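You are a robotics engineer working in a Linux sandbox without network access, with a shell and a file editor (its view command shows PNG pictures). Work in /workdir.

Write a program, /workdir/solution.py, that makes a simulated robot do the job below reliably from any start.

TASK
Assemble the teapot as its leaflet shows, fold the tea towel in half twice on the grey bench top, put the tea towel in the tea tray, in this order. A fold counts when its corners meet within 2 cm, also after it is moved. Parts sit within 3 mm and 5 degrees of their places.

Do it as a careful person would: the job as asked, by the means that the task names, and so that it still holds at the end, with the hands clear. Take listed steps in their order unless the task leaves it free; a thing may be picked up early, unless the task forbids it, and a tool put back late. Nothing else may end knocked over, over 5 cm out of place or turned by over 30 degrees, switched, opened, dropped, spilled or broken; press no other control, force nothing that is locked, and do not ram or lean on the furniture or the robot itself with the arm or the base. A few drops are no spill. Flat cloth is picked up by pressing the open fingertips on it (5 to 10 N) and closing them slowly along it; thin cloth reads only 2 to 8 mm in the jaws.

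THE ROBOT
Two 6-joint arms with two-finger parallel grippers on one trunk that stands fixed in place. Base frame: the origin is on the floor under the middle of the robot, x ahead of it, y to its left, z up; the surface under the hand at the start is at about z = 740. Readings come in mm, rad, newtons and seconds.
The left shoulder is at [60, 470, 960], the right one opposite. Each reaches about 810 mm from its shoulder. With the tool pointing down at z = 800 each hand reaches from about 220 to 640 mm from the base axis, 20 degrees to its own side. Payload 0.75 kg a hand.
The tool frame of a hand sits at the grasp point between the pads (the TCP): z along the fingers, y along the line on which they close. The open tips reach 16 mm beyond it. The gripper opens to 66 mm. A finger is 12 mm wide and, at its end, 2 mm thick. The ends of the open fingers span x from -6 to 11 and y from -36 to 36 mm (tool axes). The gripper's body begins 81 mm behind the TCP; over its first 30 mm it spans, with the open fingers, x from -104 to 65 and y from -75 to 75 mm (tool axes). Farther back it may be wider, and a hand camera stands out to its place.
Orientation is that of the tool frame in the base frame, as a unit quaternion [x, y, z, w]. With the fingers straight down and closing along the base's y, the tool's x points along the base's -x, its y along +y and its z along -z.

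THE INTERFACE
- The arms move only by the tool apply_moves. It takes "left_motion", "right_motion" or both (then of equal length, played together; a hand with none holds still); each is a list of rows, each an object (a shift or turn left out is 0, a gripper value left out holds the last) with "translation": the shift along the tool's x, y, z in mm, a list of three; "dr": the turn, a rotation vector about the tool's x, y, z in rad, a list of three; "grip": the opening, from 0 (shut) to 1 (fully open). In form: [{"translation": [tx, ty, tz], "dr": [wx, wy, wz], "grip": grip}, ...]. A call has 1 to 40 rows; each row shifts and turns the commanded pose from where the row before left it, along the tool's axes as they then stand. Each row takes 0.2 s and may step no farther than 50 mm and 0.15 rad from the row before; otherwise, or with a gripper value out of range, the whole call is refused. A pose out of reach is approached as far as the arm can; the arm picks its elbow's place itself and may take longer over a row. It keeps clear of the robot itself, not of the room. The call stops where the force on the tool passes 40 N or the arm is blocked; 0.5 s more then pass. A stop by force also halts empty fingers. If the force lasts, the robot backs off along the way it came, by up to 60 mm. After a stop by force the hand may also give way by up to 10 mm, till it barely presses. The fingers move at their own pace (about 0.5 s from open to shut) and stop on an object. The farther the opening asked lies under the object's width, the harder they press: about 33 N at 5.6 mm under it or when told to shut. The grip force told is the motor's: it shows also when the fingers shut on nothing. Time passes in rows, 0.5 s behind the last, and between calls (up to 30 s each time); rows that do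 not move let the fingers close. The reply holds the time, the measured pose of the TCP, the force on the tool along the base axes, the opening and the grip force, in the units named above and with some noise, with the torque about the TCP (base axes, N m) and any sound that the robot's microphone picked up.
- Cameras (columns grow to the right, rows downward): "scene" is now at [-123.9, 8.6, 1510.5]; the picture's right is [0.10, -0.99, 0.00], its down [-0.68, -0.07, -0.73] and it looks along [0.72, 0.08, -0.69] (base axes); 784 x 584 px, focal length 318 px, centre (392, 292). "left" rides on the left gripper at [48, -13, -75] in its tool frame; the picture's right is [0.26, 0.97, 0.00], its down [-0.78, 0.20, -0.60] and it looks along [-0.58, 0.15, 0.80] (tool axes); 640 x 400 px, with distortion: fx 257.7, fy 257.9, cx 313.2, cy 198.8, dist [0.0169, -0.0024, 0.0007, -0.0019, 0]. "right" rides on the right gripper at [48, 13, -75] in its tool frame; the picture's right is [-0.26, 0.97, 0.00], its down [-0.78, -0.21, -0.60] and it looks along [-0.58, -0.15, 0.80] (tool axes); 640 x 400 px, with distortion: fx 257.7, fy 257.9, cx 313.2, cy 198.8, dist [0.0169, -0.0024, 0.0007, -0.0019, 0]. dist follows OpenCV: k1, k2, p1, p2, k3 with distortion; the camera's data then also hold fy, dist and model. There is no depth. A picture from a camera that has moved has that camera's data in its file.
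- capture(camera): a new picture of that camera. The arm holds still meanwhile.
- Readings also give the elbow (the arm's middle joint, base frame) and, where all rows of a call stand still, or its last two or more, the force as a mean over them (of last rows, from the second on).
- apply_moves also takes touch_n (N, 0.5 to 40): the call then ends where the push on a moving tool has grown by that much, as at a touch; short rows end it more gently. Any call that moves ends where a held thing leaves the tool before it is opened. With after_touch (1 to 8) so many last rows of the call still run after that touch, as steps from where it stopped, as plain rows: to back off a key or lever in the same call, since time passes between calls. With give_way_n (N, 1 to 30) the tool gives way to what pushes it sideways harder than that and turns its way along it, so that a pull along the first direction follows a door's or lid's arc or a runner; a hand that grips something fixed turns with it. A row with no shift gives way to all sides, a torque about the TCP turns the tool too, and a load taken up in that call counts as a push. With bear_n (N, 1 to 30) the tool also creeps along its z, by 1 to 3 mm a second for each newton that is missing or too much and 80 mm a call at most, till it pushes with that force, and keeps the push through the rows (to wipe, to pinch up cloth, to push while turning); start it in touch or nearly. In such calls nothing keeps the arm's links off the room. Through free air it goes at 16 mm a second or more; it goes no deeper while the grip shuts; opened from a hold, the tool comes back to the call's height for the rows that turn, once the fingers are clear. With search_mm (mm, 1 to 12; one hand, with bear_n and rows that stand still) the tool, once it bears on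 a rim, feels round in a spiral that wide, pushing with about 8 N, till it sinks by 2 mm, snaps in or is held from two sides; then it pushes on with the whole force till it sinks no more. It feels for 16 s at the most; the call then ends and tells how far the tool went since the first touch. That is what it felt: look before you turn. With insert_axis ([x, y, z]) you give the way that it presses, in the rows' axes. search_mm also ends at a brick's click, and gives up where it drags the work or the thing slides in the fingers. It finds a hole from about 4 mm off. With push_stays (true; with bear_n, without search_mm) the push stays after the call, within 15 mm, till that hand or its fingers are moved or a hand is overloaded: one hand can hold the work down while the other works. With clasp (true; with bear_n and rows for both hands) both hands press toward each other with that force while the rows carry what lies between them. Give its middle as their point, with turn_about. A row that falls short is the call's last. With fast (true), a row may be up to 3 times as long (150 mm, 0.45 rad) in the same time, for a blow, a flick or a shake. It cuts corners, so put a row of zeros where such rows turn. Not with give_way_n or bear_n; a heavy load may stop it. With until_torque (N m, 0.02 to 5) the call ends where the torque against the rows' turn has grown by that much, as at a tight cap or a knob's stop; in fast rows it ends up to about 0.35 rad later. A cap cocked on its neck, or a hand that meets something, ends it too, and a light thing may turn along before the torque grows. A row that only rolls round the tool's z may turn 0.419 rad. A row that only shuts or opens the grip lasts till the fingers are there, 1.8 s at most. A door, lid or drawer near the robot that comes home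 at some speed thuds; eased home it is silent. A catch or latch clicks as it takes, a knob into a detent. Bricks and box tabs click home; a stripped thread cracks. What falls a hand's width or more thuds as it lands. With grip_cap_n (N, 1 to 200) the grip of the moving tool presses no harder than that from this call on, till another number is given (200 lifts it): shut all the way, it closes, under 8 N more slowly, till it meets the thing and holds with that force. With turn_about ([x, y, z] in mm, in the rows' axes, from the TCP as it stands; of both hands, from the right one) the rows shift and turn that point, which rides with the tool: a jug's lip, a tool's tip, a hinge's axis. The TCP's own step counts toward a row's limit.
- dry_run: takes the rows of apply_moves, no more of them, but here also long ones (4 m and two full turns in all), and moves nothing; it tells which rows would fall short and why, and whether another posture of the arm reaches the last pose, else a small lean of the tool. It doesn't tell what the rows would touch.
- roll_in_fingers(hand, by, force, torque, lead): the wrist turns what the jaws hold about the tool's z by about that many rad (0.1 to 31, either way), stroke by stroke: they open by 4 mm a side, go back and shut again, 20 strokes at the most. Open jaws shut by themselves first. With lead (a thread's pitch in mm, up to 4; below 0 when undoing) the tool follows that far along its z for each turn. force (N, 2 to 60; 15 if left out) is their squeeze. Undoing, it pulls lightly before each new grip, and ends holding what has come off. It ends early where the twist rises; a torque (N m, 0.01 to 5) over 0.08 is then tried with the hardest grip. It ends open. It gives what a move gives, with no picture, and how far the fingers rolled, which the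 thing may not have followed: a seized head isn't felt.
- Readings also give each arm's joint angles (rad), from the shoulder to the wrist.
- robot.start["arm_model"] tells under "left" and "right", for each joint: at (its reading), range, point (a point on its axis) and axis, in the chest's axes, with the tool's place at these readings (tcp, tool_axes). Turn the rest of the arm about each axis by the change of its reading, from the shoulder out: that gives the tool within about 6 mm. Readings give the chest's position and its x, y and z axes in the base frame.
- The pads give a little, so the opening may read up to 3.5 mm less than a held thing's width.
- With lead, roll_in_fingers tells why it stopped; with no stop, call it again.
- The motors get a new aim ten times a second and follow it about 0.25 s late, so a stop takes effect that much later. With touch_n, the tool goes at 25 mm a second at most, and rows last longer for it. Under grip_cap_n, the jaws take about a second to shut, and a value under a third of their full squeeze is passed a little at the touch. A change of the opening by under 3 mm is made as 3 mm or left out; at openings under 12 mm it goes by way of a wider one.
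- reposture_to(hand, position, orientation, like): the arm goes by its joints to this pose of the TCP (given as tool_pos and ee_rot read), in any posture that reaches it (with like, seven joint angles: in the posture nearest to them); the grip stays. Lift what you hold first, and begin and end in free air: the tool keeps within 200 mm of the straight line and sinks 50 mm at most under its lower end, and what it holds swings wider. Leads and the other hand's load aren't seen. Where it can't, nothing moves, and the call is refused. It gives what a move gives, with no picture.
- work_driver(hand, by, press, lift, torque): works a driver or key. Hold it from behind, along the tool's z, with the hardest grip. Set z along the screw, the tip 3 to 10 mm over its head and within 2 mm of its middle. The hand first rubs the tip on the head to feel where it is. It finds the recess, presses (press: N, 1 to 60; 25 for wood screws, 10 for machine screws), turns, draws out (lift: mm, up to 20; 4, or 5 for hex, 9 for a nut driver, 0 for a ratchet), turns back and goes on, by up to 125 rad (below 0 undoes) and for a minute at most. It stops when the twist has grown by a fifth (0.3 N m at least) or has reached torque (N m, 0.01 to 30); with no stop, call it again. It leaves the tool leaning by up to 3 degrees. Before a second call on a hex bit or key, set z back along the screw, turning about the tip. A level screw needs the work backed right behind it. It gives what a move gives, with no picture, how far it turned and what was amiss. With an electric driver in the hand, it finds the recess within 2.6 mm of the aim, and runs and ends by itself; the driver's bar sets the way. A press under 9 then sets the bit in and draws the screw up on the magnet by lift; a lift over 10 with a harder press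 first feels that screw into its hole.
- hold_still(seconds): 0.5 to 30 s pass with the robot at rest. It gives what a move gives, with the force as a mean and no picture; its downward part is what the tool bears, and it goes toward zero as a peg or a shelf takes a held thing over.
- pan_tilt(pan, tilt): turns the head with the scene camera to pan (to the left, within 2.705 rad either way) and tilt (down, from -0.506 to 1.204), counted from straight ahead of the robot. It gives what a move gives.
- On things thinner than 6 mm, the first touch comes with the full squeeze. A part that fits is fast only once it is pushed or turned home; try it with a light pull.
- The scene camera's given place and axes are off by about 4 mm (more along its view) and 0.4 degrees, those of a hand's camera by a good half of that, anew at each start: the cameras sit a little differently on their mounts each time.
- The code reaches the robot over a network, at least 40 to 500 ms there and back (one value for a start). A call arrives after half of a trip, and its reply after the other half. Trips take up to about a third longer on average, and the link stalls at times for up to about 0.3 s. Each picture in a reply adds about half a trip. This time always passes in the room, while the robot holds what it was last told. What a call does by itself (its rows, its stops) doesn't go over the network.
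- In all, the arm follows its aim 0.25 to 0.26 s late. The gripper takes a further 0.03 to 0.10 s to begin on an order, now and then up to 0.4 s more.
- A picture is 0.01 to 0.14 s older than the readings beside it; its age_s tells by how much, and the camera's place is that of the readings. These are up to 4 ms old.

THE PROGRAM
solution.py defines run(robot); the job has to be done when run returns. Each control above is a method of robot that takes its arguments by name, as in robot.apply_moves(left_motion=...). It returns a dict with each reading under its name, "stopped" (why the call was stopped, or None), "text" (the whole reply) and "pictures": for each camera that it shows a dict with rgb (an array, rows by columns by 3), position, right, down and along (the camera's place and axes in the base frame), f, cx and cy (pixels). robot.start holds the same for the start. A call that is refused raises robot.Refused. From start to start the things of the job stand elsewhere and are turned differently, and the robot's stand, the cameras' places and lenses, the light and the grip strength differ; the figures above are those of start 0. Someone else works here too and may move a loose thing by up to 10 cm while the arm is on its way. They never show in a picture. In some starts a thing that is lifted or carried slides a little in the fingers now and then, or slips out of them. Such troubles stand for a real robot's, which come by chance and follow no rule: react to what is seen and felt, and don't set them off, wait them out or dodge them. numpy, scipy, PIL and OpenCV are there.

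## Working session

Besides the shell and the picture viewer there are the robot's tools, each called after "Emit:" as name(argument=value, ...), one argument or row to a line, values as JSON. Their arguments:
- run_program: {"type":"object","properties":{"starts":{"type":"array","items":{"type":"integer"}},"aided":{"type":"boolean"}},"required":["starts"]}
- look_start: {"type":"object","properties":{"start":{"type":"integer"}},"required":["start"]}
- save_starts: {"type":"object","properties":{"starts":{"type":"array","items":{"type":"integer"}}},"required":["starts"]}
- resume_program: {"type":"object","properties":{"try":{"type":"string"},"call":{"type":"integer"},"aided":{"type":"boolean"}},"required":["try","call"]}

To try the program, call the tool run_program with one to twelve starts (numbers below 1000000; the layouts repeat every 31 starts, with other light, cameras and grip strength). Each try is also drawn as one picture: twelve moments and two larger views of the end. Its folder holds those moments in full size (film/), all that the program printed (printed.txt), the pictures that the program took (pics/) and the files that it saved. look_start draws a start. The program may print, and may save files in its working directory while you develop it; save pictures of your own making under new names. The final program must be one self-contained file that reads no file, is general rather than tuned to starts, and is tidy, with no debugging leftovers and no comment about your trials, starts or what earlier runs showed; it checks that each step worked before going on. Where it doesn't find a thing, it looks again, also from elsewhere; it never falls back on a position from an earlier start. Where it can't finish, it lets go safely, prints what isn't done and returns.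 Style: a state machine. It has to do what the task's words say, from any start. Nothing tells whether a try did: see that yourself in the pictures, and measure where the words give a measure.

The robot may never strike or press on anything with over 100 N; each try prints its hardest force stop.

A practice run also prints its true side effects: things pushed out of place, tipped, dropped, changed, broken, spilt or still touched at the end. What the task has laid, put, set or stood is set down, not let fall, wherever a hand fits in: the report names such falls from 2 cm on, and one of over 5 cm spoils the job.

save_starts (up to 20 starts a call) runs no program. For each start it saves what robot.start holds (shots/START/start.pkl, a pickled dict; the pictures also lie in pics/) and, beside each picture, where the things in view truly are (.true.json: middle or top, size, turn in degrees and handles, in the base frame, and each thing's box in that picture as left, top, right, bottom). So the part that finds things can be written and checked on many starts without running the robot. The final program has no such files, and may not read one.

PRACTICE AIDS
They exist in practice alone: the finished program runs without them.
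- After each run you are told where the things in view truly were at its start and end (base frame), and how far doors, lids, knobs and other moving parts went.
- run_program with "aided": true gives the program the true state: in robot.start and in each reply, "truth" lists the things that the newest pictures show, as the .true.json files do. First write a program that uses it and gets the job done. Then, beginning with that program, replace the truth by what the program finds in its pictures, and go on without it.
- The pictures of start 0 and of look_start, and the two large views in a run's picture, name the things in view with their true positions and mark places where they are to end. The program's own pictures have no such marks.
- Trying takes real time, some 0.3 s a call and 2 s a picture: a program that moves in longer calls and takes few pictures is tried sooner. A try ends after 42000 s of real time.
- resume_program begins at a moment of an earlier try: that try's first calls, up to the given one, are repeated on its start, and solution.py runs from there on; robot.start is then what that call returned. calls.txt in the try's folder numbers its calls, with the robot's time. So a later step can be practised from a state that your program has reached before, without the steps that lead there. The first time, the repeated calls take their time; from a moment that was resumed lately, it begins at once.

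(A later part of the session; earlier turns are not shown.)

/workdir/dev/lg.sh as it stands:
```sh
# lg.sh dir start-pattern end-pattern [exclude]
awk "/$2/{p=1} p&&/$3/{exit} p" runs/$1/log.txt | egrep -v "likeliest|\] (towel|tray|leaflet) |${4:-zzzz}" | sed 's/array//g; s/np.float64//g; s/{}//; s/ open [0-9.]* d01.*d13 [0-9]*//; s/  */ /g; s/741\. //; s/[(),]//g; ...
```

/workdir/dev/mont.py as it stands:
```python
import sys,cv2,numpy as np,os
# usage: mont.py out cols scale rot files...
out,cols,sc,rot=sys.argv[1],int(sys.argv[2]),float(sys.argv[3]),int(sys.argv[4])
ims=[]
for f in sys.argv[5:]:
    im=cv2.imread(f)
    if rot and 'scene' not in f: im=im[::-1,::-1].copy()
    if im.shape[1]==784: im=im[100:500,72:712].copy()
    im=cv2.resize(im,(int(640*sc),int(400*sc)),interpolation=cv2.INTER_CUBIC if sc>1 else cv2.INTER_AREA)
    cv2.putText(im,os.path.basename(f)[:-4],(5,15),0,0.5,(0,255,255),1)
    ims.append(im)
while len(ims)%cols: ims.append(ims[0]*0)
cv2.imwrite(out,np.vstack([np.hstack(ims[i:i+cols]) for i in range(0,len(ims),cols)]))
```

```bash
cd /workdir && sh dev/lg.sh 068_start221 " cal " zzzz | head -50; echo; sh dev/lg.sh 068_start238 " cal " zzzz | tail -62 | head -34
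```

```text
96 cal [[-0.7 0.3 -0.2 1.9 1.7 -3.8] [ 5.2 -0.1 -0.8] [ 0.2 -0.3 0. ] [ 0.3 0.4 -0.6 -1.4 1.8 -2.3] [ 3.8 1.6 -0.3] [-0.1 -0.1 0. ]] [-0.1 -0.1 0.1 0.1 -0. -0. 0.1 -0. ]
96 handle -98.00 ['warmer base' [429 191 ] 'candle dish' [ 566 -164] 'tealight' [ 714 -225] 'warmer ring' [572 327] 'teapot' [270 298 ] 'strainer' [424 456] 'lid' [ 605 -517]]
96 STATE go_to_part
96 plan candle dish right [290 2.3 ] [31 5 64 5]
99 seen candle dish 0.87 [ 566 -164 739] 0.00 152 TRUE [567 -164 746] z [740 753] tilt 0 yaw 29.0
99 STATE pick_part
109 hold candle dish 47.20 0.76 [ 567 -164 752] 0.17 [ 0.3 -0.1 0.1] TRUE [567 -164 759] z [752 766] tilt 0 yaw 29.0
109 STATE hand_over
111 hold candle dish 47.20 0.75 [289 1.4 759] 0.25 [-0. 0. 0.1] TRUE [289 1.0 767] z [760 774] tilt 0 yaw 63.0
116 STATE go_to_part
116 plan candle dish left None [-64 0 -37 0]
120 seen candle dish 0.86 [287 1.2 740] 0.01 150 TRUE [288 -1.0 747] z [741 754] tilt 0 yaw 63.0
120 STATE pick_part
131 hold candle dish 46.80 0.70 [287 2.7 751] 0.72 [-0.8 0.1 0.1] TRUE [288 1.0 758] z [751 765] tilt 1 yaw 63.0
131 STATE seat_part
133 hold candle dish 46.80 0.76 [408 209 801] 0.47 [-0. -0. 0.] TRUE [408 209 808] z [802 815] tilt 0 yaw 89.0
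133 stack? 0.82 0.67 [ 1.8 -0.1 -0. ]
135 hold candle dish 46.80 0.72 [430 192 772] 0.18 [-0. 0. 0.] TRUE [430 192 778] z [772 785] tilt 0 yaw 90.0
137 lowered [-0.2 -0.9 -0.3] 2.95 [-0.8 -0.2 1.2]
138 TEXT ['stops so far: 1 the hardest at 40 N' 'stopped in row 2 left hand: the force on the tool passed its limit at 40 N the readings are from after the stop; the commanded pose is now th
138 FAILED stopped in row 2 left hand: the force on the tool passed its limit at 40 N the readings are from after the stop; the commanded pose is now the measured one 
138 STATE look_for_parts
139 TEXT ['stops so far: 1 the hardest at 40 N']
139 off {'left': [ 2.2 -2.7 6.1]}
140 hold candle dish 51.80 0.01 [291 -1.5 765] 6.93 [-0.5 -0.9 0. ] TRUE [432 190 753] z [746 759] tilt 0 yaw 90.0
141 TEXT ['stops so far: 1 the hardest at 40 N']
142 TEXT ['stops so far: 1 the hardest at 40 N']
143 TEXT ['stops so far: 1 the hardest at 40 N']
144 TEXT ['stops so far: 1 the hardest at 40 N']
145 TEXT ['stops so far: 1 the hardest at 40 N']
146 TEXT ['stops so far: 1 the hardest at 40 N']
148 around candle dish 0.69 [436 191 740 ] 0.00 -158 TRUE [432 190 753] z [746 759] tilt 0 yaw 90.0
148 around tealight 0.82 [ 715 -225 740 ] 0.00 -96.66 TRUE [715 -225 748] z [740 756] tilt 0 yaw 146
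148 around warmer ring 0.66 [574 328 740 ] 0.01 19.96 TRUE [574 328 762] z [740 785] tilt 0 yaw -117
148 around teapot 0.70 [270 297 740 ] 0.00 36.35 TRUE [272 297 786] z [740 832] tilt 0 yaw -99.0
148 around lid 0.74 [ 605 -518 740 ] 0.00 -8.70 TRUE [606 -516 756] z [740 772] tilt 0 yaw 13.0
148 around warmer base 0.76 [429 190 740 ] 0.00 179 TRUE [432 190 746] z [740 753] tilt 0 yaw -89.0
148 around strainer 0.67 [424 457 740 ] 0.00 -151 TRUE [425 456 773] z [740 807] tilt 0 yaw 54.0
148 STATE go_to_part
148 FAILED no hand can take the candle dish to its place 
148 STATE look_for_parts
150 around candle dish 0.70 [436 191 740 ] 0.00 -174 TRUE [432 190 753] z [746 759] tilt 0 yaw 90.0
150 around tealight 0.79 [ 715 -226 740 ] 0.00 -5.92 TRUE [715 -225 748] z [740 756] tilt 0 yaw 146
150 around warmer ring 0.67 [574 328 740 ] 0.01 29.33 TRUE [574 328 762] z [740 785] tilt 0 yaw -117
150 around teapot 0.72 [270 297 740 ] 0.00 17.01 TRUE [272 297 786] z [740 832] tilt 0 yaw -99.0
150 around lid 0.77 [ 605 -518 740 ] 0.00 -38.50 TRUE [606 -516 756] z [740 772] tilt 0 yaw 13.0
150 around warmer base 0.71 [430 189 740 ] 0.00 -65.08 TRUE [432 190 746] z [740 753] tilt 0 yaw -89.0
150 around strainer 0.61 [424 457 740 ] 0.00 -148 TRUE [425 456 773] z [740 807] tilt 0 yaw 54.0
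150 STATE go_to_part
150 FAILED no hand can take the candle dish to its place 

189 around warmer ring 0.66 [620 482 740 ] 0.00 -11.15 TRUE [620 483 762] z [740 785] tilt 0 yaw -83.0
189 around teapot 0.74 [325 462 740 ] 0.00 64.21 TRUE [326 463 786] z [740 832] tilt 0 yaw -91.0
189 around lid 0.80 [632 -97. 740] 0.00 -0.20 TRUE [630 -96.0 756] z [740 772] tilt 0 yaw 90.0
189 around warmer base 0.70 [474 444 740 ] 0.00 50.35 TRUE [476 445 746] z [740 753] tilt 0 yaw -99.0
189 around strainer 0.74 [551 617 740 ] 0.00 -147 TRUE [552 617 773] z [740 807] tilt 0 yaw -90.0
189 STATE go_to_part
189 FAILED no hand can take the tealight to its place 
189 STATE look_for_parts
191 around tealight 0.99 [484 453 740 ] 0.00 -146 TRUE [475 446 758] z [750 766] tilt 0 yaw -26.0
191 around warmer ring 0.65 [621 483 740 ] 0.00 11.61 TRUE [620 483 762] z [740 785] tilt 0 yaw -83.0
191 around teapot 0.69 [325 463 740 ] 0.00 61.04 TRUE [326 463 786] z [740 832] tilt 0 yaw -91.0
191 around lid 0.81 [632 -96.8 740 ] 0.00 9.58 TRUE [630 -96.0 756] z [740 772] tilt 0 yaw 90.0
191 around warmer base 0.67 [474 444 740 ] 0.00 -166 TRUE [476 445 746] z [740 753] tilt 0 yaw -99.0
191 around strainer 0.63 [552 618 740 ] 0.00 -139 TRUE [552 617 773] z [740 807] tilt 0 yaw -90.0
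191 STATE go_to_part
191 FAILED no hand can take the tealight to its place 
191 STATE look_for_parts
193 around tealight 0.99 [483 452 740 ] 0.00 -141 TRUE [475 446 758] z [750 766] tilt 0 yaw -26.0
193 around warmer ring 0.67 [619 481 740 ] 0.00 26.29 TRUE [620 483 762] z [740 785] tilt 0 yaw -83.0
193 around teapot 0.71 [325 462 740 ] 0.00 59.70 TRUE [326 463 786] z [740 832] tilt 0 yaw -91.0
193 around lid 0.77 [631 -97.2 740 ] 0.00 19.93 TRUE [630 -96.0 756] z [740 772] tilt 0 yaw 90.0
193 around warmer base 0.70 [473 443 740 ] 0.00 -156 TRUE [476 445 746] z [740 753] tilt 0 yaw -99.0
193 around strainer 0.76 [551 616 740 ] 0.00 -129 TRUE [552 617 773] z [740 807] tilt 0 yaw -90.0
193 STATE go_to_part
193 FAILED no hand can take the tealight to its place 
193 STATE look_for_parts
195 around tealight 0.99 [483 452 740 ] 0.00 -143 TRUE [475 446 758] z [750 766] tilt 0 yaw -26.0
195 around warmer ring 0.65 [620 482 740 ] 0.00 36.10 TRUE [620 483 762] z [740 785] tilt 0 yaw -83.0
195 around teapot 0.74 [325 462 740 ] 0.00 70.25 TRUE [326 463 786] z [740 832] tilt 0 yaw -91.0
195 around lid 0.81 [632 -97.1 740 ] 0.00 1.46 TRUE [630 -96.0 756] z [740 772] tilt 0 yaw 90.0
195 around warmer base 0.68 [473 444 740 ] 0.00 -162 TRUE [476 445 746] z [740 753] tilt 0 yaw -99.0
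195 around strainer 0.75 [551 617 740 ] 0.00 -145 TRUE [552 617 773] z [740 807] tilt 0 yaw -90.0
195 STATE go_to_part
195 FAILED no hand can take the tealight to its place 
```

```bash
cd /workdir && sh dev/lg.sh 068_start238 "plan tealight" "around tealight" | tail -20; echo; sh dev/lg.sh 068_start240 "plan warmer ring" "zzzz" "around (lid|teapot)" | head -75
```

```text
156 plan tealight left None [-36 30 -78 30]
159 seen tealight 0.80 [608 70.1 739] 0.09 -15.62 TRUE [607 69.0 748] z [740 756] tilt 0 yaw 16.0
159 STATE pick_part
171 hold tealight 36.00 0.64 [608 69.9 749] 0.65 [-1.3 0.3 1.1] TRUE [605 70.0 759] z [750 767] tilt 0 yaw 16.0
171 STATE seat_part
173 hold tealight 36.00 0.77 [468 474 808] 0.79 [-0. -0.1 -0.1] TRUE [467 475 817] z [808 825] tilt 1 yaw -26.0
173 stack? 0.72 0.89 [ 0.8 0. -0. ]
175 hold tealight 36.00 0.72 [477 446 780] 0.14 [ 0. 0. -0.2] TRUE [476 447 788] z [780 796] tilt 0 yaw -27.0
177 lowered [-0.9 -1.1 0.4] 2 [ 0.2 -0.1 1.1]
179 TEXT ['stops so far: 1 the hardest at 40 N' 'stopped in row 1 left hand: the force on the tool passed its limit at 40 N the readings are from after the stop; the commanded pose is now th
179 FAILED stopped in row 1 left hand: the force on the tool passed its limit at 40 N the readings are from after the stop; the commanded pose is now the measured one 
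179 STATE look_for_parts
180 TEXT ['stops so far: 1 the hardest at 40 N']
181 hold tealight 42.20 0.02 [590 80. 758] 0.66 [2.9 0.7 4.1] TRUE [475 446 758] z [750 766] tilt 0 yaw -26.0
182 TEXT ['stops so far: 1 the hardest at 40 N']
183 TEXT ['stops so far: 1 the hardest at 40 N']
184 TEXT ['stops so far: 1 the hardest at 40 N']
185 TEXT ['stops so far: 1 the hardest at 40 N']
186 TEXT ['stops so far: 1 the hardest at 40 N']
187 TEXT ['stops so far: 1 the hardest at 40 N']

214 plan warmer ring left None [-16 0 -23 0]
217 seen warmer ring 0.74 [582 317 739] 0.09 -90.34 TRUE [584 316 762] z [740 785] tilt 0 yaw -6.0
217 STATE pick_part
230 hold warmer ring 2.30 0.44 [583 319 750] 0.32 [-1.3 1.6 0.1] TRUE [584 317 773] z [750 796] tilt 0 yaw -5.0
230 STATE seat_part
232 hold warmer ring 2.30 0.60 [396 321 805] 0.11 [-0.1 -0.1 0.2] TRUE [396 320 827] z [804 850] tilt 0 yaw -12.0
232 stack? 0.68 0.72 [-0.2 0.4 -0. ]
234 hold warmer ring 2.30 0.63 [423 312 775 ] 0.44 [ 0. -0. 0.1] TRUE [423 311 798] z [775 821] tilt 1 yaw -12.0
237 lowered [ 1. -0.5 -0.5] 0 [0.9 0.7 0.9]
241 STATE check_part
242 seen warmer ring 0.64 [423 310 745] 0.06 -40.47 TRUE [424 309 768] z [746 791] tilt 0 yaw -12.0
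242 SEATED warmer ring 0.64 [ 0.3 -0.8 -0.1] 0.06 TRUE [424 309 768] z [746 791] tilt 0 yaw -12.0 TRUE [424 310 746] z [740 753] tilt 0 yaw -90.0
242 STATE next_part
242 STATE go_to_part
242 plan teapot left None [-6 0 -90 0]
245 seen teapot 0.83 [258 319 740] 0.14 -31.75 TRUE [259 318 786] z [740 832] tilt 0 yaw -95.0
245 STATE pick_part
253 hold teapot 57.80 0.71 [258 319 754] 0.84 [-0.3 0.3 -0.1] TRUE [259 319 800] z [753 847] tilt 0 yaw -96.0
253 STATE seat_part
255 hold teapot 57.40 0.70 [422 459 812 ] 0.70 [ 0. 0. -0.2] TRUE [423 459 857] z [810 905] tilt 1 yaw -179
255 stack? 0.66 1.00 [-0.9 0.5 -0. ]
257 hold teapot 57.40 0.69 [423 312 810] 0.27 [ 0.1 -0. -0. ] TRUE [424 311 856] z [809 903] tilt 0 yaw -180
262 lowered [ 0.5 -0.8 1.9] 0 [-0.7 0.3 -0.8]
266 STATE check_part
267 seen teapot 0.76 [423 310 785] 0.08 -79.17 TRUE [424 308 831] z [785 877] tilt 0 yaw -179
267 SEATED teapot 0.76 [ 1. -0.9 0.2] 0.08 TRUE [424 308 831] z [785 877] tilt 0 yaw -179 TRUE [424 309 768] z [746 791] tilt 0 yaw -12.0
267 STATE next_part
267 STATE go_to_part
267 plan strainer left None [15 0 -23 0]
270 seen strainer 0.57 [342 545 740] 0.05 27.54 TRUE [342 544 773] z [740 807] tilt 0 yaw 53.0
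270 STATE pick_part
276 hold strainer 56.40 0.50 [342 545 753] 0.40 [-0.7 0.1 -0. ] TRUE [342 544 786] z [752 820] tilt 0 yaw 52.0
276 STATE seat_part
278 hold strainer 56.10 0.49 [395 324 927] 0.37 [ 1.1 -0.1 0. ] TRUE [397 322 957] z [923 991] tilt 1 yaw 12.0
278 stack? 0.68 1.00 [-2.2 0.1 0. ]
280 hold strainer 56.10 0.52 [420 312 896] 5.69 [ 5.3 -0. -0.3] TRUE [427 308 926] z [892 960] tilt 0 yaw 11.0
282 lowered [ 1.2 -0.9 6.2] 48 [-2.4 0.3 14.1]
283 circled [-0.8 0.7 -1.6] [ 0.9 -0.6 6.1]
288 STATE check_part
289 seen strainer 0.38 [421 307 826] 10.56 -0.01 TRUE [423 309 903] z [854 952] tilt 30 yaw 13.0
289 SEATED strainer 0.38 [-2.2 -3.1 4.5] 10.56 TRUE [423 309 903] z [854 952] tilt 30 yaw 13.0 TRUE [431 306 834] z [781 886] tilt 3 yaw 180
289 STATE go_to_part
289 plan strainer left None [-24 0 -23 0]
292 seen strainer 0.34 [429 308 831 ] 0.02 -149 TRUE [423 309 903] z [854 952] tilt 30 yaw 13.0
292 FAILED the strainer is not where it was 
292 STATE look_for_parts
295 around strainer 0.33 [ 577 -216 740 ] 0.00 -27.93 TRUE [423 309 903] z [854 952] tilt 30 yaw 13.0
295 stray 0.28 [605 427 740 ]
295 FAILED the strainer is not to be seen 
295 STATE look_for_parts
297 around strainer 0.33 [ 578 -218 740 ] 0.00 -49.74 TRUE [423 309 903] z [854 952] tilt 30 yaw 13.0
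297 stray 0.36 [600 440 740]
297 FAILED the strainer is not to be seen 
297 STATE look_for_parts
299 around strainer 0.33 [ 579 -217 740 ] 0.00 -100 TRUE [423 309 903] z [854 952] tilt 30 yaw 13.0
299 stray 0.34 [602 435 740 ]
299 FAILED the strainer is not to be seen 
299 STATE look_for_parts
301 around strainer 0.34 [ 577 -216 740 ] 0.00 -32.26 TRUE [423 309 903] z [854 952] tilt 30 yaw 13.0
301 stray 0.28 [605 427 740 ]
301 FAILED the strainer is not to be seen 
301 STATE look_for_parts
303 around strainer 0.34 [ 578 -219 740 ] 0.00 27.03 TRUE [423 309 903] z [854 952] tilt 30 yaw 13.0
303 stray 0.34 [602 437 740 ]
303 FAILED the strainer is not to be seen 
303 STATE look_for_parts
305 around strainer 0.33 [ 578 -217 740 ] 0.00 -28.06 TRUE [423 309 903] z [854 952] tilt 30 yaw 13.0
305 stray 0.34 [602 435 740 ]
305 FAILED the strainer is not to be seen 
305 STATE give_up
```

```bash
cd /workdir && sh dev/lg.sh 068_start236 "plan strainer" "zzzz" "around (lid|teapot)" | head -60; sed -n 1,217p src/30_parts.py
```

```text
300 plan strainer left None [-72 0 -27 0]
303 seen strainer 0.59 [518 369 740 ] 0.05 75.53 TRUE [518 369 773] z [740 807] tilt 0 yaw 123
303 STATE pick_part
307 off {'left': [7.6 3.8 9.7]}
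308 off {'left': [7.9 3.5 8.6]}
309 off {'left': [-7.  -2.3 -5.8]}
310 off {'left': [-6.7 -3.4 -6. ]}
311 off {'left': [-3.7 -5.1 -5.7]}
313 off {'left': [-4.6 0.9 -9.9]}
313 FAILED the strainer is not in the fingers 
313 STATE look_for_parts
316 around strainer 0.28 [ 686 -413 740 ] 0.00 -19.49 TRUE [503 327 767] z [724 809] tilt 85 yaw 127
316 stray 0.38 [475 330 740]
316 FAILED the strainer is not to be seen 
316 STATE look_for_parts
318 around strainer 0.32 [ 685 -412 740 ] 0.00 -56.56 TRUE [503 327 767] z [724 809] tilt 85 yaw 127
318 stray 0.37 [475 330 740]
318 FAILED the strainer is not to be seen 
318 STATE look_for_parts
320 around strainer 0.25 [ 687 -413 740 ] 0.00 -122 TRUE [503 327 767] z [724 809] tilt 85 yaw 127
320 stray 0.38 [475 330 740]
320 FAILED the strainer is not to be seen 
320 STATE look_for_parts
322 around strainer 0.29 [ 686 -414 740 ] 0.00 85.34 TRUE [503 327 767] z [724 809] tilt 85 yaw 127
322 stray 0.39 [475 327 740 ]
322 FAILED the strainer is not to be seen 
322 STATE look_for_parts
324 around strainer 0.31 [ 685 -412 740 ] 0.00 44.03 TRUE [503 327 767] z [724 809] tilt 85 yaw 127
324 stray 0.37 [475 332 740 ]
324 FAILED the strainer is not to be seen 
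324 STATE look_for_parts
326 around strainer 0.28 [ 686 -412 740 ] 0.00 -81.92 TRUE [503 327 767] z [724 809] tilt 85 yaw 127
326 stray 0.43 [475 330 740]
326 fallen 0.31 [458 338 764] 85.30 -0.00 TRUE [503 327 767] z [724 809] tilt 85 yaw 127
326 STATE go_to_part
326 FAILED no hand can stand the strainer up 
326 STATE look_for_parts
328 around strainer 0.30 [ 686 -414 740 ] 0.00 70.93 TRUE [503 327 767] z [724 809] tilt 85 yaw 127
328 stray 0.39 [475 327 740 ]
328 FAILED the strainer is not to be seen 
328 STATE give_up
# ---------------------------------------------------------------- the teapot's parts

class Part:
    """A round part, given by its section (radius, height) and recognised by outline and colour.

    creases: corners of the section that show as lines even where they are no silhouette.
    patches: circles (radius, height) on it, each with its colour against the bench.
    """

    def __init__(self, name, section, creases, patches):
        self.name, self.creases, self.patches = name, creases, patches
        self.section = np.array(section, float)
        self.radius, self.height = self.section.max(0)
        solid = np.zeros((420, 280), np.uint8)
        cv2.fillPoly(solid, [np.rint((self.section + [0, 2]) * 4).astype(np.int32)], 1)
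        self.solid = cv2.erode(solid, np.ones((3, 3))) > 0

    def hides(self, points, eye):
        """Which of the points the part hides from the eye, all in its own frame."""
        rays = unit(eye - points)
        first = np.maximum(((UP * self.height / 2 - points) * rays).sum(1) - 70, 1.2)
        spots = points[:, None] + rays[:, None] * (first[:, None] + np.arange(140))[..., None]
        return self.solid[np.clip(spots[..., 2] * 4 + 8.5, 0, 419).astype(int),
                          np.minimum(length(spots[..., :2]) * 4 + 0.5, 279).astype(int)].any(1)

    def outline(self, eye, step):
        """Points on the lines that show from the eye, and points just ahead of them on those lines."""
        far = length(eye[:2]) + 1e-6
        sides = np.roll(self.section, -1, 0) - self.section
        found = []
        for index, (r, z) in enumerate(self.section):
            (dr0, dz0), (dr, dz) = sides[index - 1], sides[index]
            if r == 0:
                continue
            angles = np.linspace(-np.pi, np.pi, int(2 * np.pi * r / step) + 4, endpoint=False)
            below, above = [b * (far * np.cos(angles) - r) > a * (eye[2] - z) for a, b in ((dr0, dz0), (dr, dz))]
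            shown = (below != above) & (dr0 * dz > dz0 * dr) | below & above & (index in self.creases)
            found += [[(r, z, angle), (r, z, angle + 0.01)] for angle in angles[shown]]
            cosine = (r + dr / dz * (eye[2] - z)) / far if dz > 0 else 1
            count = int(np.hypot(dr, dz) / step + 0.5) if abs(cosine) < 0.95 else 0
            found += [[(r + dr * t, z + dz * t, sign * np.arccos(cosine)) for t in np.add(k, (0.5, 0.6)) / count]
                      for k in range(count) for sign in (1, -1)]
        r, z, angle = np.array(found).T
        points, ahead = np.stack([r * np.cos(angle + bearing(eye)), r * np.sin(angle + bearing(eye)), z], -1)
        shown = ~self.hides(points, eye)
        return points[shown], ahead[shown]

    def swatches(self, eye):
        """Visible points on the patches, and their colours."""
        circle = np.array([direction(angle) for angle in np.arange(12) * 30 * DEG])
        points = np.concatenate([r * circle + z * UP for r, z, _ in self.patches])
        colours = np.repeat([colour for _, _, colour in self.patches], len(circle), axis=0)
        shown = ~self.hides(points, eye)
        return points[shown], colours[shown]


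BLACK, STEEL, WHITE = (-0.87, 0.02, 0.0), (-0.35, 0.0, -0.01), (0.38, 0.02, 0.04)
GREEN, CREAM = (-0.83, -0.22, 0.19), (0.19, 0.07, 0.26)
BASE = Part("warmer base",
            [(0, 0), (59.9, 0), (59.9, 4.5), (58.4, 6), (45, 6), (45, 11.5), (43.5, 13), (41, 13), (41, 6), (28, 6),
             (28, 11), (26, 11), (24.6, 9.5), (24.6, 6), (0, 6)],
            [6, 7, 10, 11], [(55, 6, BLACK), (34, 6, BLACK)])
DISH = Part("candle dish", [(0, 0), (23.9, 0), (23.9, 13), (21.1, 13), (19.6, 11.5), (19.6, 4), (0, 4)],
            [2, 4, 5], [(22.5, 13, GREEN), (12, 4, GREEN)])
TEALIGHT = Part("tealight", [(0, 0), (19, 0), (18.5, 16), (0, 16)], [2], [(11, 16, WHITE)])
RING = Part("warmer ring", [(45.6, 1.5), (47, 0), (48.9, 0), (48.9, 45), (47.1, 45), (45.6, 43.5)],
            [3, 5], [(49, 22, STEEL), (45.5, 30, STEEL)])
TEAPOT = Part("teapot",
              [(0, 0), (45, 0), (45, 6), (51.4, 6), (60.3, 22.9), (61.4, 39.5), (60.8, 50.6), (53.2, 67.5),
               (40, 75.4), (28.9, 80.2), (28.9, 92), (25.9, 92), (25.9, 78.2), (50, 50), (40, 10), (0, 10)],
              [9], [(47, 71.5, CREAM), (57, 60, CREAM)])
STRAINER = Part("strainer",
                [(0, 0), (24.4, 0), (24.4, 55.7), (29, 55.7), (29, 66), (28, 67), (22.4, 67), (21, 65.5), (21, 3),
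                 (0, 3)],
                [4, 7], [(24.4, 25, STEEL), (21, 50, BLACK), (29, 61, STEEL)])
LID = Part("lid",
           [(0, 0), (19, 0), (19, 8), (29.8, 8), (29.8, 10), (25.7, 14), (8.7, 14), (8.7, 28.6), (5.4, 32), (0, 32)],
           [6], [(20, 14, CREAM), (4, 32, GREEN)])
PARTS = [BASE, DISH, TEALIGHT, RING, TEAPOT, STRAINER, LID]
UPRIGHT = np.eye(3)
FALLEN = 85.3 * DEG     # the strainer's tilt when it lies on its side
GOOD_MATCH, FAIR_MATCH = 0.42, 0.27


class Sighting:
    """A part's pose as one picture shows it. screens holds the poses of parts that may hide it."""

    def __init__(self, view, part, pose, screens=None):
        self.view, self.part, self.screens = view, part, screens or {}
        self.eye, self.camera_axes = view.eye, view.axes
        self.foot, self.axes = pose
        self.merit = self.share = 0.0

    @property
    def distance(self):
        return length(self.view.eye - self.foot)

    @property
    def middle(self):
        return self.foot + self.axes[:, 2] * self.part.height / 2

    @property
    def tilt(self):
        return np.arccos(min(self.axes[2, 2], 1))

    def unscreened(self, points):
        shown = np.ones(len(points), bool)
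        for part, (foot, axes) in self.screens.items():
            if part is not self.part:
                shown &= ~part.hides((points - foot) @ axes, (self.view.eye - foot) @ axes)
        return shown

    def lines(self):
        """The outline's points, their pixels and the normals there."""
        step = max(2 * self.distance / self.view.focal[0], self.part.radius / 12)
        outline = self.part.outline((self.view.eye - self.foot) @ self.axes, step)
        points, ahead = self.foot + np.array(outline) @ self.axes.T
        shown = self.unscreened(points)
        pixels = self.view.project(points[shown])
        return points[shown], pixels, normals_of(pixels, self.view.project(ahead[shown]))

    def search(self, reach):
        """Slide the part to where outline and colours match best, within so many pixels."""
        view = self.view
        points, pixels, normals = self.lines()
        swatches, colours = self.part.swatches((view.eye - self.foot) @ self.axes)
        swatches = self.foot + swatches @ self.axes.T
        shown = self.unscreened(swatches)
        if len(points) < 10 or not shown.any():
            self.merit = self.share = 0.0
            return self
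        shifts = np.mgrid[-reach:reach + 1, -reach:reach + 1].reshape(2, -1, 1).transpose(1, 2, 0)

        def mean_in_view(values, spots):
            clear = view.sample(view.clear, spots)
            return (values * clear).mean(1) / np.maximum(clear.mean(1), 0.45)

        match = view.sample(view.grain, pixels + shifts) * (normals @ [1, -1j]) ** 2
        spots = view.project(swatches[shown]) + shifts
        spread = [0.7, 0.22, 0.22] if view.arm else [0.4, 0.13, 0.13]
        misfit = length((view.sample(view.colour, spots) - colours[shown]) / spread)
        merit = mean_in_view(match.real, pixels + shifts) * np.sqrt(mean_in_view(1 / (1 + misfit ** 2), spots))
        best = merit.argmax()
        self.merit, self.share = merit[best], view.sample(view.clear, pixels + shifts[best]).mean()
        if self.merit > 0 and reach:
            middle = points.mean(0)
            self.foot = self.foot + view.cast(view.project(middle) + shifts[best], middle[2]) - middle
        return self

    def refine(self, rise=0.3, tip=0.2 * DEG):
        """Fit the outline to the edges. rise and tip: how far height and tilt may be off."""
        view = self.view
        stiffness = np.diag(1 / np.array([20, 20, rise, tip, tip]) ** 2)
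        total = np.zeros(5)
        for reach in (4, 3, 3, 2, 2) if self.distance < 300 else (3, 2, 2, 2):
            points, pixels, normals = self.lines()
            clear = view.sample(view.clear, pixels)
            if clear.sum() < 10:
                break
            gaps, weights = view.nearest_edges(pixels, normals, reach)
            weights *= clear * 10 / clear.sum() / (1 + (3 * gaps / reach) ** 2)
            pivot = self.middle
            motions = [*np.eye(3), *(np.cross(axis, points - pivot) for axis in self.axes.T[:2])]
            slopes = np.array([((view.project(points + motion / 1000) - pixels) * normals).sum(1) * 1000
                               for motion in motions])
            step = np.linalg.solve(slopes * weights @ slopes.T + stiffness, slopes * weights @ gaps - stiffness @ total)
            total += step
            turn = rot(self.axes[:, :2] @ step[3:])
            self.foot, self.axes = pivot + step[:3] + turn @ (self.foot - pivot), turn @ self.axes
        return self.search(0)

    def crispness(self):
        """The merit, weighed by how exactly the outline lies on edges."""
        _, pixels, normals = self.lines()
        clear = self.view.sample(self.view.clear, pixels)
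        if clear.sum() < 10:
            return 0.0
        gaps, weights = self.view.nearest_edges(pixels, normals, 2)
        return self.merit * (weights / (1 + (2 * gaps) ** 2))[clear].mean()


def likeliest(view, part, guesses, reach, stray, screens=None):
    """The best sighting that grows out of these (pose, odds); stray is how far it may move from its guess."""
    def score(pose, odds):
        seen = Sighting(view, part, pose, screens).search(reach).refine(0.6, 0.5 * DEG)
        return (seen.crispness() + 0.04) * odds / (1 + (length(seen.foot - pose[0]) / stray) ** 2), seen

    scores = [score(*guess) for guess in guesses]
    dbg("likeliest", [round(100 * s[0]) for s in scores])  #DBG
    return max(scores, key=lambda scored: scored[0])[1]


def as_held(view, part, hold):
    """The part in the fingers, which may have slid down or swung since it lay there as in hold."""
    tips, axes = tips_of(view.tool), view.tool[1]
    guesses = []
    for slide, swing in product((0, 2.5, 5, 8), (0, -6, 6, -13, 13)):
        swung = axes @ rot_y(swing * DEG)
        pose = tips + swung @ (hold[0] - FINGERTIP) - slide * UP, swung @ hold[1]
        guesses.append((pose, (0.7 if slide else 1) * (0.6 if swing else 1)))
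    return likeliest(view, part, guesses, 5, 3.0)


def scan(view, part, height=BENCH):
    """The best match for a part with its foot at this height, anywhere over the bench."""
    cells = np.mgrid[230:880:80, -720:900:100, height:height + 0.5].reshape(3, -1).T
    reaches = (60 * view.focal[0] / np.maximum((cells - view.eye) @ view.axes[:, 2], 300)).astype(int)
    found = [Sighting(view, part, (cell, UPRIGHT)).search(reach)
             for cell, reach, shown in zip(cells, reaches, view.shows(cells)) if shown]
    found.sort(key=lambda sighting: -sighting.merit)
    return max((sighting.search(2).refine() for sighting in found[:4]), key=lambda sighting: sighting.merit)


def fallen_poses(middle, count):
    """The strainer lying on its side over a point, in so many directions."""
    turns = [rot_z(2 * np.pi * k / count) @ rot_y(FALLEN) for k in range(count)]
    return [(middle + 27 * UP - STRAINER.height / 2 * axes[:, 2], axes) for axes in turns]
```

```bash
cd /workdir && for f in 10_arm 20_view 30_parts 40_calib 50_bench 60_grasp 70_worker 75_assembly; do diff dev/src_063/$f.py src/$f.py; done; sh dev/lg.sh 068_start236 "plan teapot" "plan strainer"; sed -n 300,314p runs/068_start236/calls.txt; ls runs/068_start236/film runs/068_start236/pics | tr '\n' ' '
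```

```text
17a18
>         self.rest = np.array([230.0, 660.0 * self.sign, 1060.0])     # out of the scene camera's way
40c41,42
<         return self.angles((pose[0] - self.shoulder) @ self.stand, self.stand.T @ pose[1])
---
>         """The joint angles for a pose; toward one that is too far, the elbow still stays a little bent."""
>         return self.angles((pose[0] - self.shoulder) @ self.stand, self.stand.T @ pose[1], 20 * DEG)
43c45
<     def angles(point, axes):
---
>     def angles(point, axes, least_bend=0.0):
47c49
<         elbow = np.arccos(np.clip(cosine, -1, 1))
---
>         elbow = np.arccos(np.clip(cosine, -1, np.cos(least_bend)))
70a73,76
>     @property
>     def parked(self):
>         return length(self.pose[0] - self.rest) < 30
> 
139a146,149
> 
> 
> def withdrawn(pose, distance):
>     return pose[0] - distance * pose[1][:, 2], pose[1]
33c33
<         """Take the hands up and aside, out of the scene camera's way."""
---
>         """Take the hands up, back toward their shoulders, and aside."""
36,41c36,41
<             point = np.array([230, 660 * arm.sign, 1060.0])
<             if length(arm.pose[0] - point) > 30:
<                 lift = np.clip(1000 - arm.pose[0][2], 0, 120)
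<                 back = 0.25 * at_height(arm.shoulder - arm.pose[0], 0) * (length(arm.shoulder - arm.pose[0]) > 450)
<                 high = at_height(arm.pose[0] + back, max(arm.pose[0][2], 1030))
<                 ways[arm] = raised(arm.pose, lift), (high, arm.facing(high)), (point, arm.facing(point))
---
>             if not arm.parked:
>                 point = arm.pose[0]
>                 out = at_height(point - arm.shoulder, 0)
>                 high = at_height(arm.shoulder + unit(out) * min(length(out), 430), max(point[2], 1030))
>                 ways[arm] = [raised(arm.pose, np.clip(1000 - point[2], 0, 120)),
>                              *((spot, arm.facing(spot)) for spot in (high, arm.rest))]
271 plan teapot left None [-4 0 -90 0]
274 seen teapot 0.84 [319 335 740] 0.12 -23.95 TRUE [319 336 786] z [740 832] tilt 0 yaw -93.0
274 STATE pick_part
284 hold teapot 57.60 0.76 [315 340 752] 0.84 [-0. 0.3 -0.3] TRUE [316 340 798] z [752 845] tilt 0 yaw -93.0
284 STATE seat_part
286 hold teapot 57.60 0.73 [502 390 813 ] 0.19 [-0.1 0.1 -0.3] TRUE [502 390 859] z [812 906] tilt 1 yaw -179
286 stack? 0.66 1.00 [-0.4 1.1 -0. ]
287 off {'left': [-3.1 -2.9 -5.7]}
288 hold teapot 57.60 0.79 [496 240 805] 0.28 [-0. 0.1 -0.1] TRUE [495 240 851] z [805 898] tilt 0 yaw -179
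294 lowered [ 1.6 -0.8 2.6] 0 [ 0.4 -0.6 -0.8]
295 circled [-0.6 -0.4 0.4] [-0.8 -0.7 -2.7]
299 STATE check_part
300 seen teapot 0.82 [499 242 784] 0.07 -69.32 TRUE [499 242 831] z [785 877] tilt 0 yaw -179
300 SEATED teapot 0.82 [-0.3 -0.1 -0.1] 0.07 TRUE [499 242 831] z [785 877] tilt 0 yaw -179 TRUE [499 241 768] z [746 791] tilt 0 yaw 36.0
300 STATE next_part
300 STATE go_to_part
300 598.5 s capture
301 600.5 s apply_moves
302 603.1 s apply_moves
303 603.3 s capture
304 604.7 s apply_moves
305 606.9 s apply_moves
306 608.6 s apply_moves
307 610.7 s apply_moves
308 612.9 s apply_moves
309 615.0 s apply_moves
310 617.0 s apply_moves
311 618.9 s apply_moves
312 622.7 s apply_moves
313 624.6 s apply_moves
314 630.4 s apply_moves
runs/068_start236/film: 00_0s.png 01_45s.png 02_76s.png 03_121s.png 04_169s.png 05_237s.png 06_295s.png 07_389s.png 08_540s.png 09_639s.png 10_645s.png 11_653s.png  runs/068_start236/pics: 000_left.json 000_left.png 000_right.json 000_right.png 000_scene.json 000_scene.png 005_scene.json 005_scene.png 008_left.json 008_left.png 010_left.json 010_left.png 013_left.json 013_left.png 015_left.json 015_left.png 018_left.json 018_left.png 020_left.json 020_left.png 024_right.json 024_right.png 027_right.json 027_right.png 029_right.json 029_right.png 032_right.json 032_right.png 034_right.json 034_right.png 037_right.json 037_right.png 126_right.json 126_right.png 138_right.json 138_right.png 140_right.json 140_right.png 151_left.json 151_left.png 162_left.json 162_left.png 167_scene.json 167_scene.png 170_left.json 170_left.png 182_left.json 182_left.png 184_left.json 184_left.png 187_left.json 187_left.png 197_left.json 197_left.png 201_left.json 201_left.png 214_left.json 214_left.png 216_left.json 216_left.png 218_left.json 218_left.png 228_left.json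 228_left.png 232_right.json 232_right.png 244_right.json 244_right.png 246_right.json 246_right.png 256_left.json 256_left.png 272_left.json 272_left.png 274_left.json 274_left.png 277_left.json 277_left.png 285_left.json 285_left.png 288_left.json 288_left.png 299_left.json 299_left.png 301_left.json 301_left.png 303_left.json 303_left.png 313_left.json 313_left.png 316_left.json 316_left.png 326_left.json 326_left.png 329_left.json 329_left.png 331_left.json 331_left.png 343_left.json 343_left.png 347_left.json 347_left.png 360_scene.json 360_scene.png 362_scene.json 362_scene.png 364_scene.json 364_scene.png 366_scene.json 366_scene.png 368_scene.json 368_scene.png 370_scene.json 370_scene.png 372_scene.json 372_scene.png 
```

```bash
cd /workdir && ls runs/068_start240/pics | grep png | tail -14 | tr '\n' ' '; ls runs/068_start238/pics | grep left.png | tail -4 | tr '\n' ' '; ls runs/068_start221/pics | grep left.png | tail -4| tr '\n' ' '; python dev/mont.py /tmp/m.png 3 0.65 1 runs/068_start236/pics/347_left.png runs/068_start236/pics/360_scene.png $(ls runs/068_start240/pics/*left.png | tail -4 | head -3) $(ls runs/068_start240/pics/*scene.png | tail -1); sed -n 1,194p src/50_bench.py
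```

```text
297_left.png 307_left.png 310_left.png 317_left.png 319_left.png 321_left.png 331_left.png 334_left.png 337_scene.png 339_scene.png 341_scene.png 343_scene.png 345_scene.png 347_scene.png 205_left.png 207_left.png 209_left.png 216_left.png 159_left.png 161_left.png 164_left.png 169_left.png # ---------------------------------------------------------------- what stands on the bench

RED, WOOD = (-0.21, 0.77, 0.09), (-0.31, 0.34, 0.33)
TOWEL_SIZE = np.array([282.0, 402.0])
CLOTH = 1.0
TRAY_FLOOR = BENCH + 6
SQUARE = np.array([[-1, -1, 1], [1, -1, 1], [1, 1, 1], [-1, 1, 1]])
TOWEL_SHAPE = SQUARE * [*TOWEL_SIZE / 2, 2]
TRAY_SHAPE = SQUARE * [132, 101, 14]
LEAFLET_SHAPE = np.array([[0, -210, 0], [125, -210, 265], [125, 210, 265], [0, 210, 0]])
# The teapot's handle and spout: distance from its axis toward the handle, and height.
HANDLE = np.array([(68, 68), (80, 70), (93, 62), (95, 45), (90, 30), (75, 24)])
SPOUT = np.array([(-73, 32), (-81, 50), (-88, 68), (-95, 81)])
# Boxes round the hand, each from its lowest to its highest corner; for a finger, y counts outward from its pad.
FINGER_BOXES = np.array([[(-7, 0, 0), (12, 9, 16)], [(-14, 0, -20), (17, 18, 0)], [(-23, 0, -45), (22, 35, -20)],
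                         [(-30, 0, -81), (22, 40, -45)]])
BODY_BOXES = np.array([[(-27, -75, -105), (24, 75, -81)], [(-104, -26, -135), (-30, 26, -95)],
                       [(24, -28, -95), (65, 28, -70)], [(-38, -38, -225), (38, 38, -105)]])
FOREARM_RADIUS = 45
DECK = np.mgrid[172:173, -700:701:25, BENCH:870:30].reshape(3, -1).T
# Nearer than this line the robot's deck hides the bench from the scene camera.
SIGHT_LINE = np.mgrid[232:233, -700:701:20, BENCH:BENCH + 1].reshape(3, -1).T


def likeness(view, colour):
    return np.exp(-(((view.colour - colour) / [0.6, 0.22, 0.16]) ** 2).sum(2))


def along_sides(corners, count):
    shares = ((np.arange(count) + 0.5) / count)[:, None, None]
    return (corners + (np.roll(corners, -1, 0) - corners) * shares).reshape(-1, 3)


def inset(corners, point):
    """How far a point lies inside a convex outline whose corners run anticlockwise."""
    inward = np.cross(UP, unit(np.roll(corners, -1, 0) - corners))
    return ((point - corners) * inward).sum(1).min()


def fit_rectangle(view, image, shape, nearest, most_turned):
    """Where on the bench the shape has the image high inside and low outside: corners and contrast."""
    rim = along_sides(shape, 10)
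    inward = np.tile(unit(np.roll(shape, 1, 0) - shape), (10, 1))
    trials = np.mgrid[nearest:830:30, -720:721:30, -most_turned:most_turned + 1:10].reshape(3, -1).T
    for margin in (30, 12, 6, 4):
        turns = np.array([rot_z(yaw * DEG).T for yaw in trials[:, 2]])
        places = (trials * [1, 1, 0] + BENCH * UP)[:, None]
        inner, outer = [view.sample(image, view.project(places + (rim + inward * side) @ turns))
                        for side in (margin, -margin)]
        contrast = (inner - outer).mean(1)
        best = contrast.argmax()
        trials = trials[best] + np.mgrid[-4:5, -4:5, -4:5].reshape(3, -1).T * [1, 1, 0.3] * margin / 4
    return places[best] + shape @ turns[best], contrast[best]


def handle_bearing(view, foot):
    angles = np.arange(0, 360, 2) * DEG
    match = 0
    for line, colour in ((HANDLE, GREEN), (SPOUT, CREAM)):
        points = np.array([foot + line[:, :1] * direction(angle) + line[:, 1:] * UP for angle in angles])
        beside = ~TEAPOT.hides(points.reshape(-1, 3) - foot + 150 * unit(points.reshape(-1, 3) - view.eye),
                               view.eye - foot).reshape(len(angles), -1)
        match += ((view.sample(likeness(view, colour), view.project(points)) - 0.3) * beside).sum(1)
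    return angles[(match + np.roll(match, 1) + np.roll(match, -1)).argmax()]


def surface(part, handle=0.0):
    """Points all over a part, in its own frame."""
    circle = np.array([direction(angle) for angle in np.arange(0, 360, 20) * DEG])
    points = [r * circle + z * UP for r, z in part.section[:part.section[:, 1].argmax() + 1]] + [[part.height * UP]]
    if part is TEAPOT:
        points += [[(r + 7 * np.sign(r)) * direction(handle) + (z + 7) * UP for r, z in (*HANDLE, *SPOUT)]]
    return np.concatenate(points)


class Bench:
    """Where things were last seen, and how much room they leave."""

    def __init__(self):
        self.feet = {}
        self.fallen = {}    # the axes of a part that lies on its side
        self.handle = 0.0
        self.towel = self.tray = self.leaflet = None

    @property
    def poses(self):
        return {part: (foot, self.fallen.get(part, UPRIGHT)) for part, foot in self.feet.items()}

    def note(self, part, foot, axes):
        self.feet[part] = foot
        self.fallen.pop(part, None)
        if axes[2, 2] < np.cos(FALLEN / 2):
            self.fallen[part] = axes

    def read_flat_things(self, view):
        paper = np.clip(view.colour[..., 0] / 0.25, 0, 1)
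        cloth = cv2.morphologyEx(likeness(view, RED), cv2.MORPH_CLOSE, np.ones((15, 15)))
        for name, *sought in (("towel", cloth, TOWEL_SHAPE, 250, 85),
                              ("tray", likeness(view, WOOD), TRAY_SHAPE, 250, 85),
                              ("leaflet", paper, LEAFLET_SHAPE, 550, 25)):
            corners, contrast = fit_rectangle(view, *sought)
            dbg(name, corners.mean(0), bearing(corners[3] - corners[0]) / DEG, contrast)  #DBG
            if contrast > 0.2:
                setattr(self, name, corners)

    def find_stray(self, view, earlier, part):
        """Where a lost part may lie: the spot that is neither bare bench nor as it was in an earlier picture."""
        grid = np.mgrid[200:900:2.5, -600:760:2.5, BENCH:BENCH + 1][..., 0].transpose(1, 2, 0)
        now, then = view.colour_at(grid), earlier.colour_at(grid)
        change = length(now - np.clip(now, cv2.erode(then, np.ones((5, 5))), cv2.dilate(then, np.ones((5, 5)))))
        known = np.zeros(view.clear.shape, np.uint8)
        for points in (self.leaflet, *(foot + surface(other, self.handle)
                                       for other, foot in self.feet.items() if other is not part)):
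            cv2.fillConvexPoly(known, cv2.convexHull(view.project(points).astype(np.int32)), 1)
        free = view.sample(cv2.dilate(known, np.ones((7, 7))), view.project(grid)) == 0
        new = np.clip(np.minimum(change, length(now)) / 0.1 - 0.4, 0, 1) * free * view.shows(grid) * earlier.shows(grid)
        _, share, _, spot = cv2.minMaxLoc(cv2.GaussianBlur(new, (0, 0), 10))
        dbg("stray", share, grid[spot[::-1]])  #DBG
        if share < 0.4:
            raise StepFailed(f"the {part.name} is not to be seen")
        return self.on_top(view.cast(view.project(grid[spot[::-1]]), BENCH + 5))

    def on_top(self, point):
        """The point put on the bench, the flat towel or the tray's floor, whichever is there."""
        on_tray, on_towel = (inset(outline, point) > 0 for outline in (self.tray, self.towel))
        return at_height(point, TRAY_FLOOR if on_tray else BENCH + CLOTH * on_towel)

    def open_spots(self, clearance, *without):
        """Points among the things, on the bare bench or well inside the flat towel, so far from each of them."""
        near = cKDTree(self.obstacles(*without)[:, :2])
        taken = np.array([*self.tray, *self.leaflet, *self.feet.values()])[:, 1]
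        grid = np.mgrid[290:620:30, taken.min():taken.max():30, BENCH:BENCH + 1].reshape(3, -1).T
        return [self.on_top(spot) for spot in grid
                if abs(inset(self.towel, spot)) > 45 and inset(self.tray, spot) < 0
                and near.query(spot[:2])[0] > clearance]

    def footprints(self):
        """Points round everything that the towel has to keep away from."""
        circle = np.array([direction(angle) for angle in np.arange(0, 360, 10) * DEG])
        return np.concatenate([SIGHT_LINE, along_sides(self.tray, 15), self.tray, along_sides(self.leaflet, 20),
                               self.leaflet, self.feet[BASE] + (BASE.radius + 2) * circle])

    def obstacles(self, *without):
        low, high = self.leaflet[[0, 3]], self.leaflet[[1, 2]]
        points = [DECK, along_sides(self.tray, 12) + 4 * UP]
        points += [along_sides(low + (high - low) * share, 15)[::2] for share in np.linspace(0, 1, 12)]
        points += [along_sides(self.leaflet, 15)]
        points += [foot + surface(part, self.handle) @ axes.T
                   for part, (foot, axes) in self.poses.items() if part not in without]
        return np.concatenate(points)


def hand_boxes(opening):
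    return np.sort(np.concatenate([*on_fingers(FINGER_BOXES, opening), BODY_BOXES]), axis=1)


def hand_points(pose, opening):
    """Points all over the hand."""
    shares = np.mgrid[0:1:5j, 0:1:7j, 0:1:4j].reshape(3, -1).T
    return pose[0] + np.concatenate([low + (high - low) * shares for low, high in hand_boxes(opening)]) @ pose[1].T


def room(arm, pose, opening, obstacles):
    """The least distance from the hand and forearm to the obstacles."""
    points = (obstacles - pose[0]) @ pose[1]
    gaps = [length(points - np.clip(points, low, high)).min() for low, high in hand_boxes(opening)]
    elbow, wrist = arm.chain(arm.inverse(pose))[:2]
    shares = np.clip((obstacles - elbow) @ (wrist - elbow) / FOREARM ** 2, 0, 1)
    return min(*gaps, length(obstacles - elbow - shares[:, None] * (wrist - elbow)).min() - FOREARM_RADIUS)


def tool_axes(heading, lean, slant=0.0):
    """The fingers point down, leaning toward the heading and slanting to its right, and close across it."""
    return rot_z(heading) @ rot_y(-lean) @ TOOL_DOWN @ rot([slant, 0, 0])


def route(arm, goal, obstacles, load=None, step=30.0):
    """A path to the goal that rises only as far as needed. load: points of a held thing, in the tool frame."""
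    near = cKDTree(obstacles)

    def free(pose):
        return (room(arm, pose, arm.opening, obstacles) > 18
                and (load is None or near.query(pose[0] + load @ pose[1].T)[0].min() > 15))

    line = arm.line(goal, step)
    line = [arm.pose] + (arm.sweep(goal, len(line)) if any(map(arm.cramped, line)) else line)
    lifts = np.array([next((lift for lift in range(0, 300, 15) if free(raised(pose, lift))), 300) for pose in line])
    lifts = np.minimum(np.maximum.accumulate(lifts), np.maximum.accumulate(lifts[::-1])[::-1])
    lifts = np.max([lifts, np.append(lifts[1:], 0), np.append(0, lifts[:-1])], axis=0)
    path = line[:1]
    for pose in [*map(raised, line, lifts), goal]:
        if len(path) == 1 or not all(map(np.allclose, pose, path[-1])):
            path += arm.line(pose, 1.4 * step, path[-1])
    return path[1:]
```

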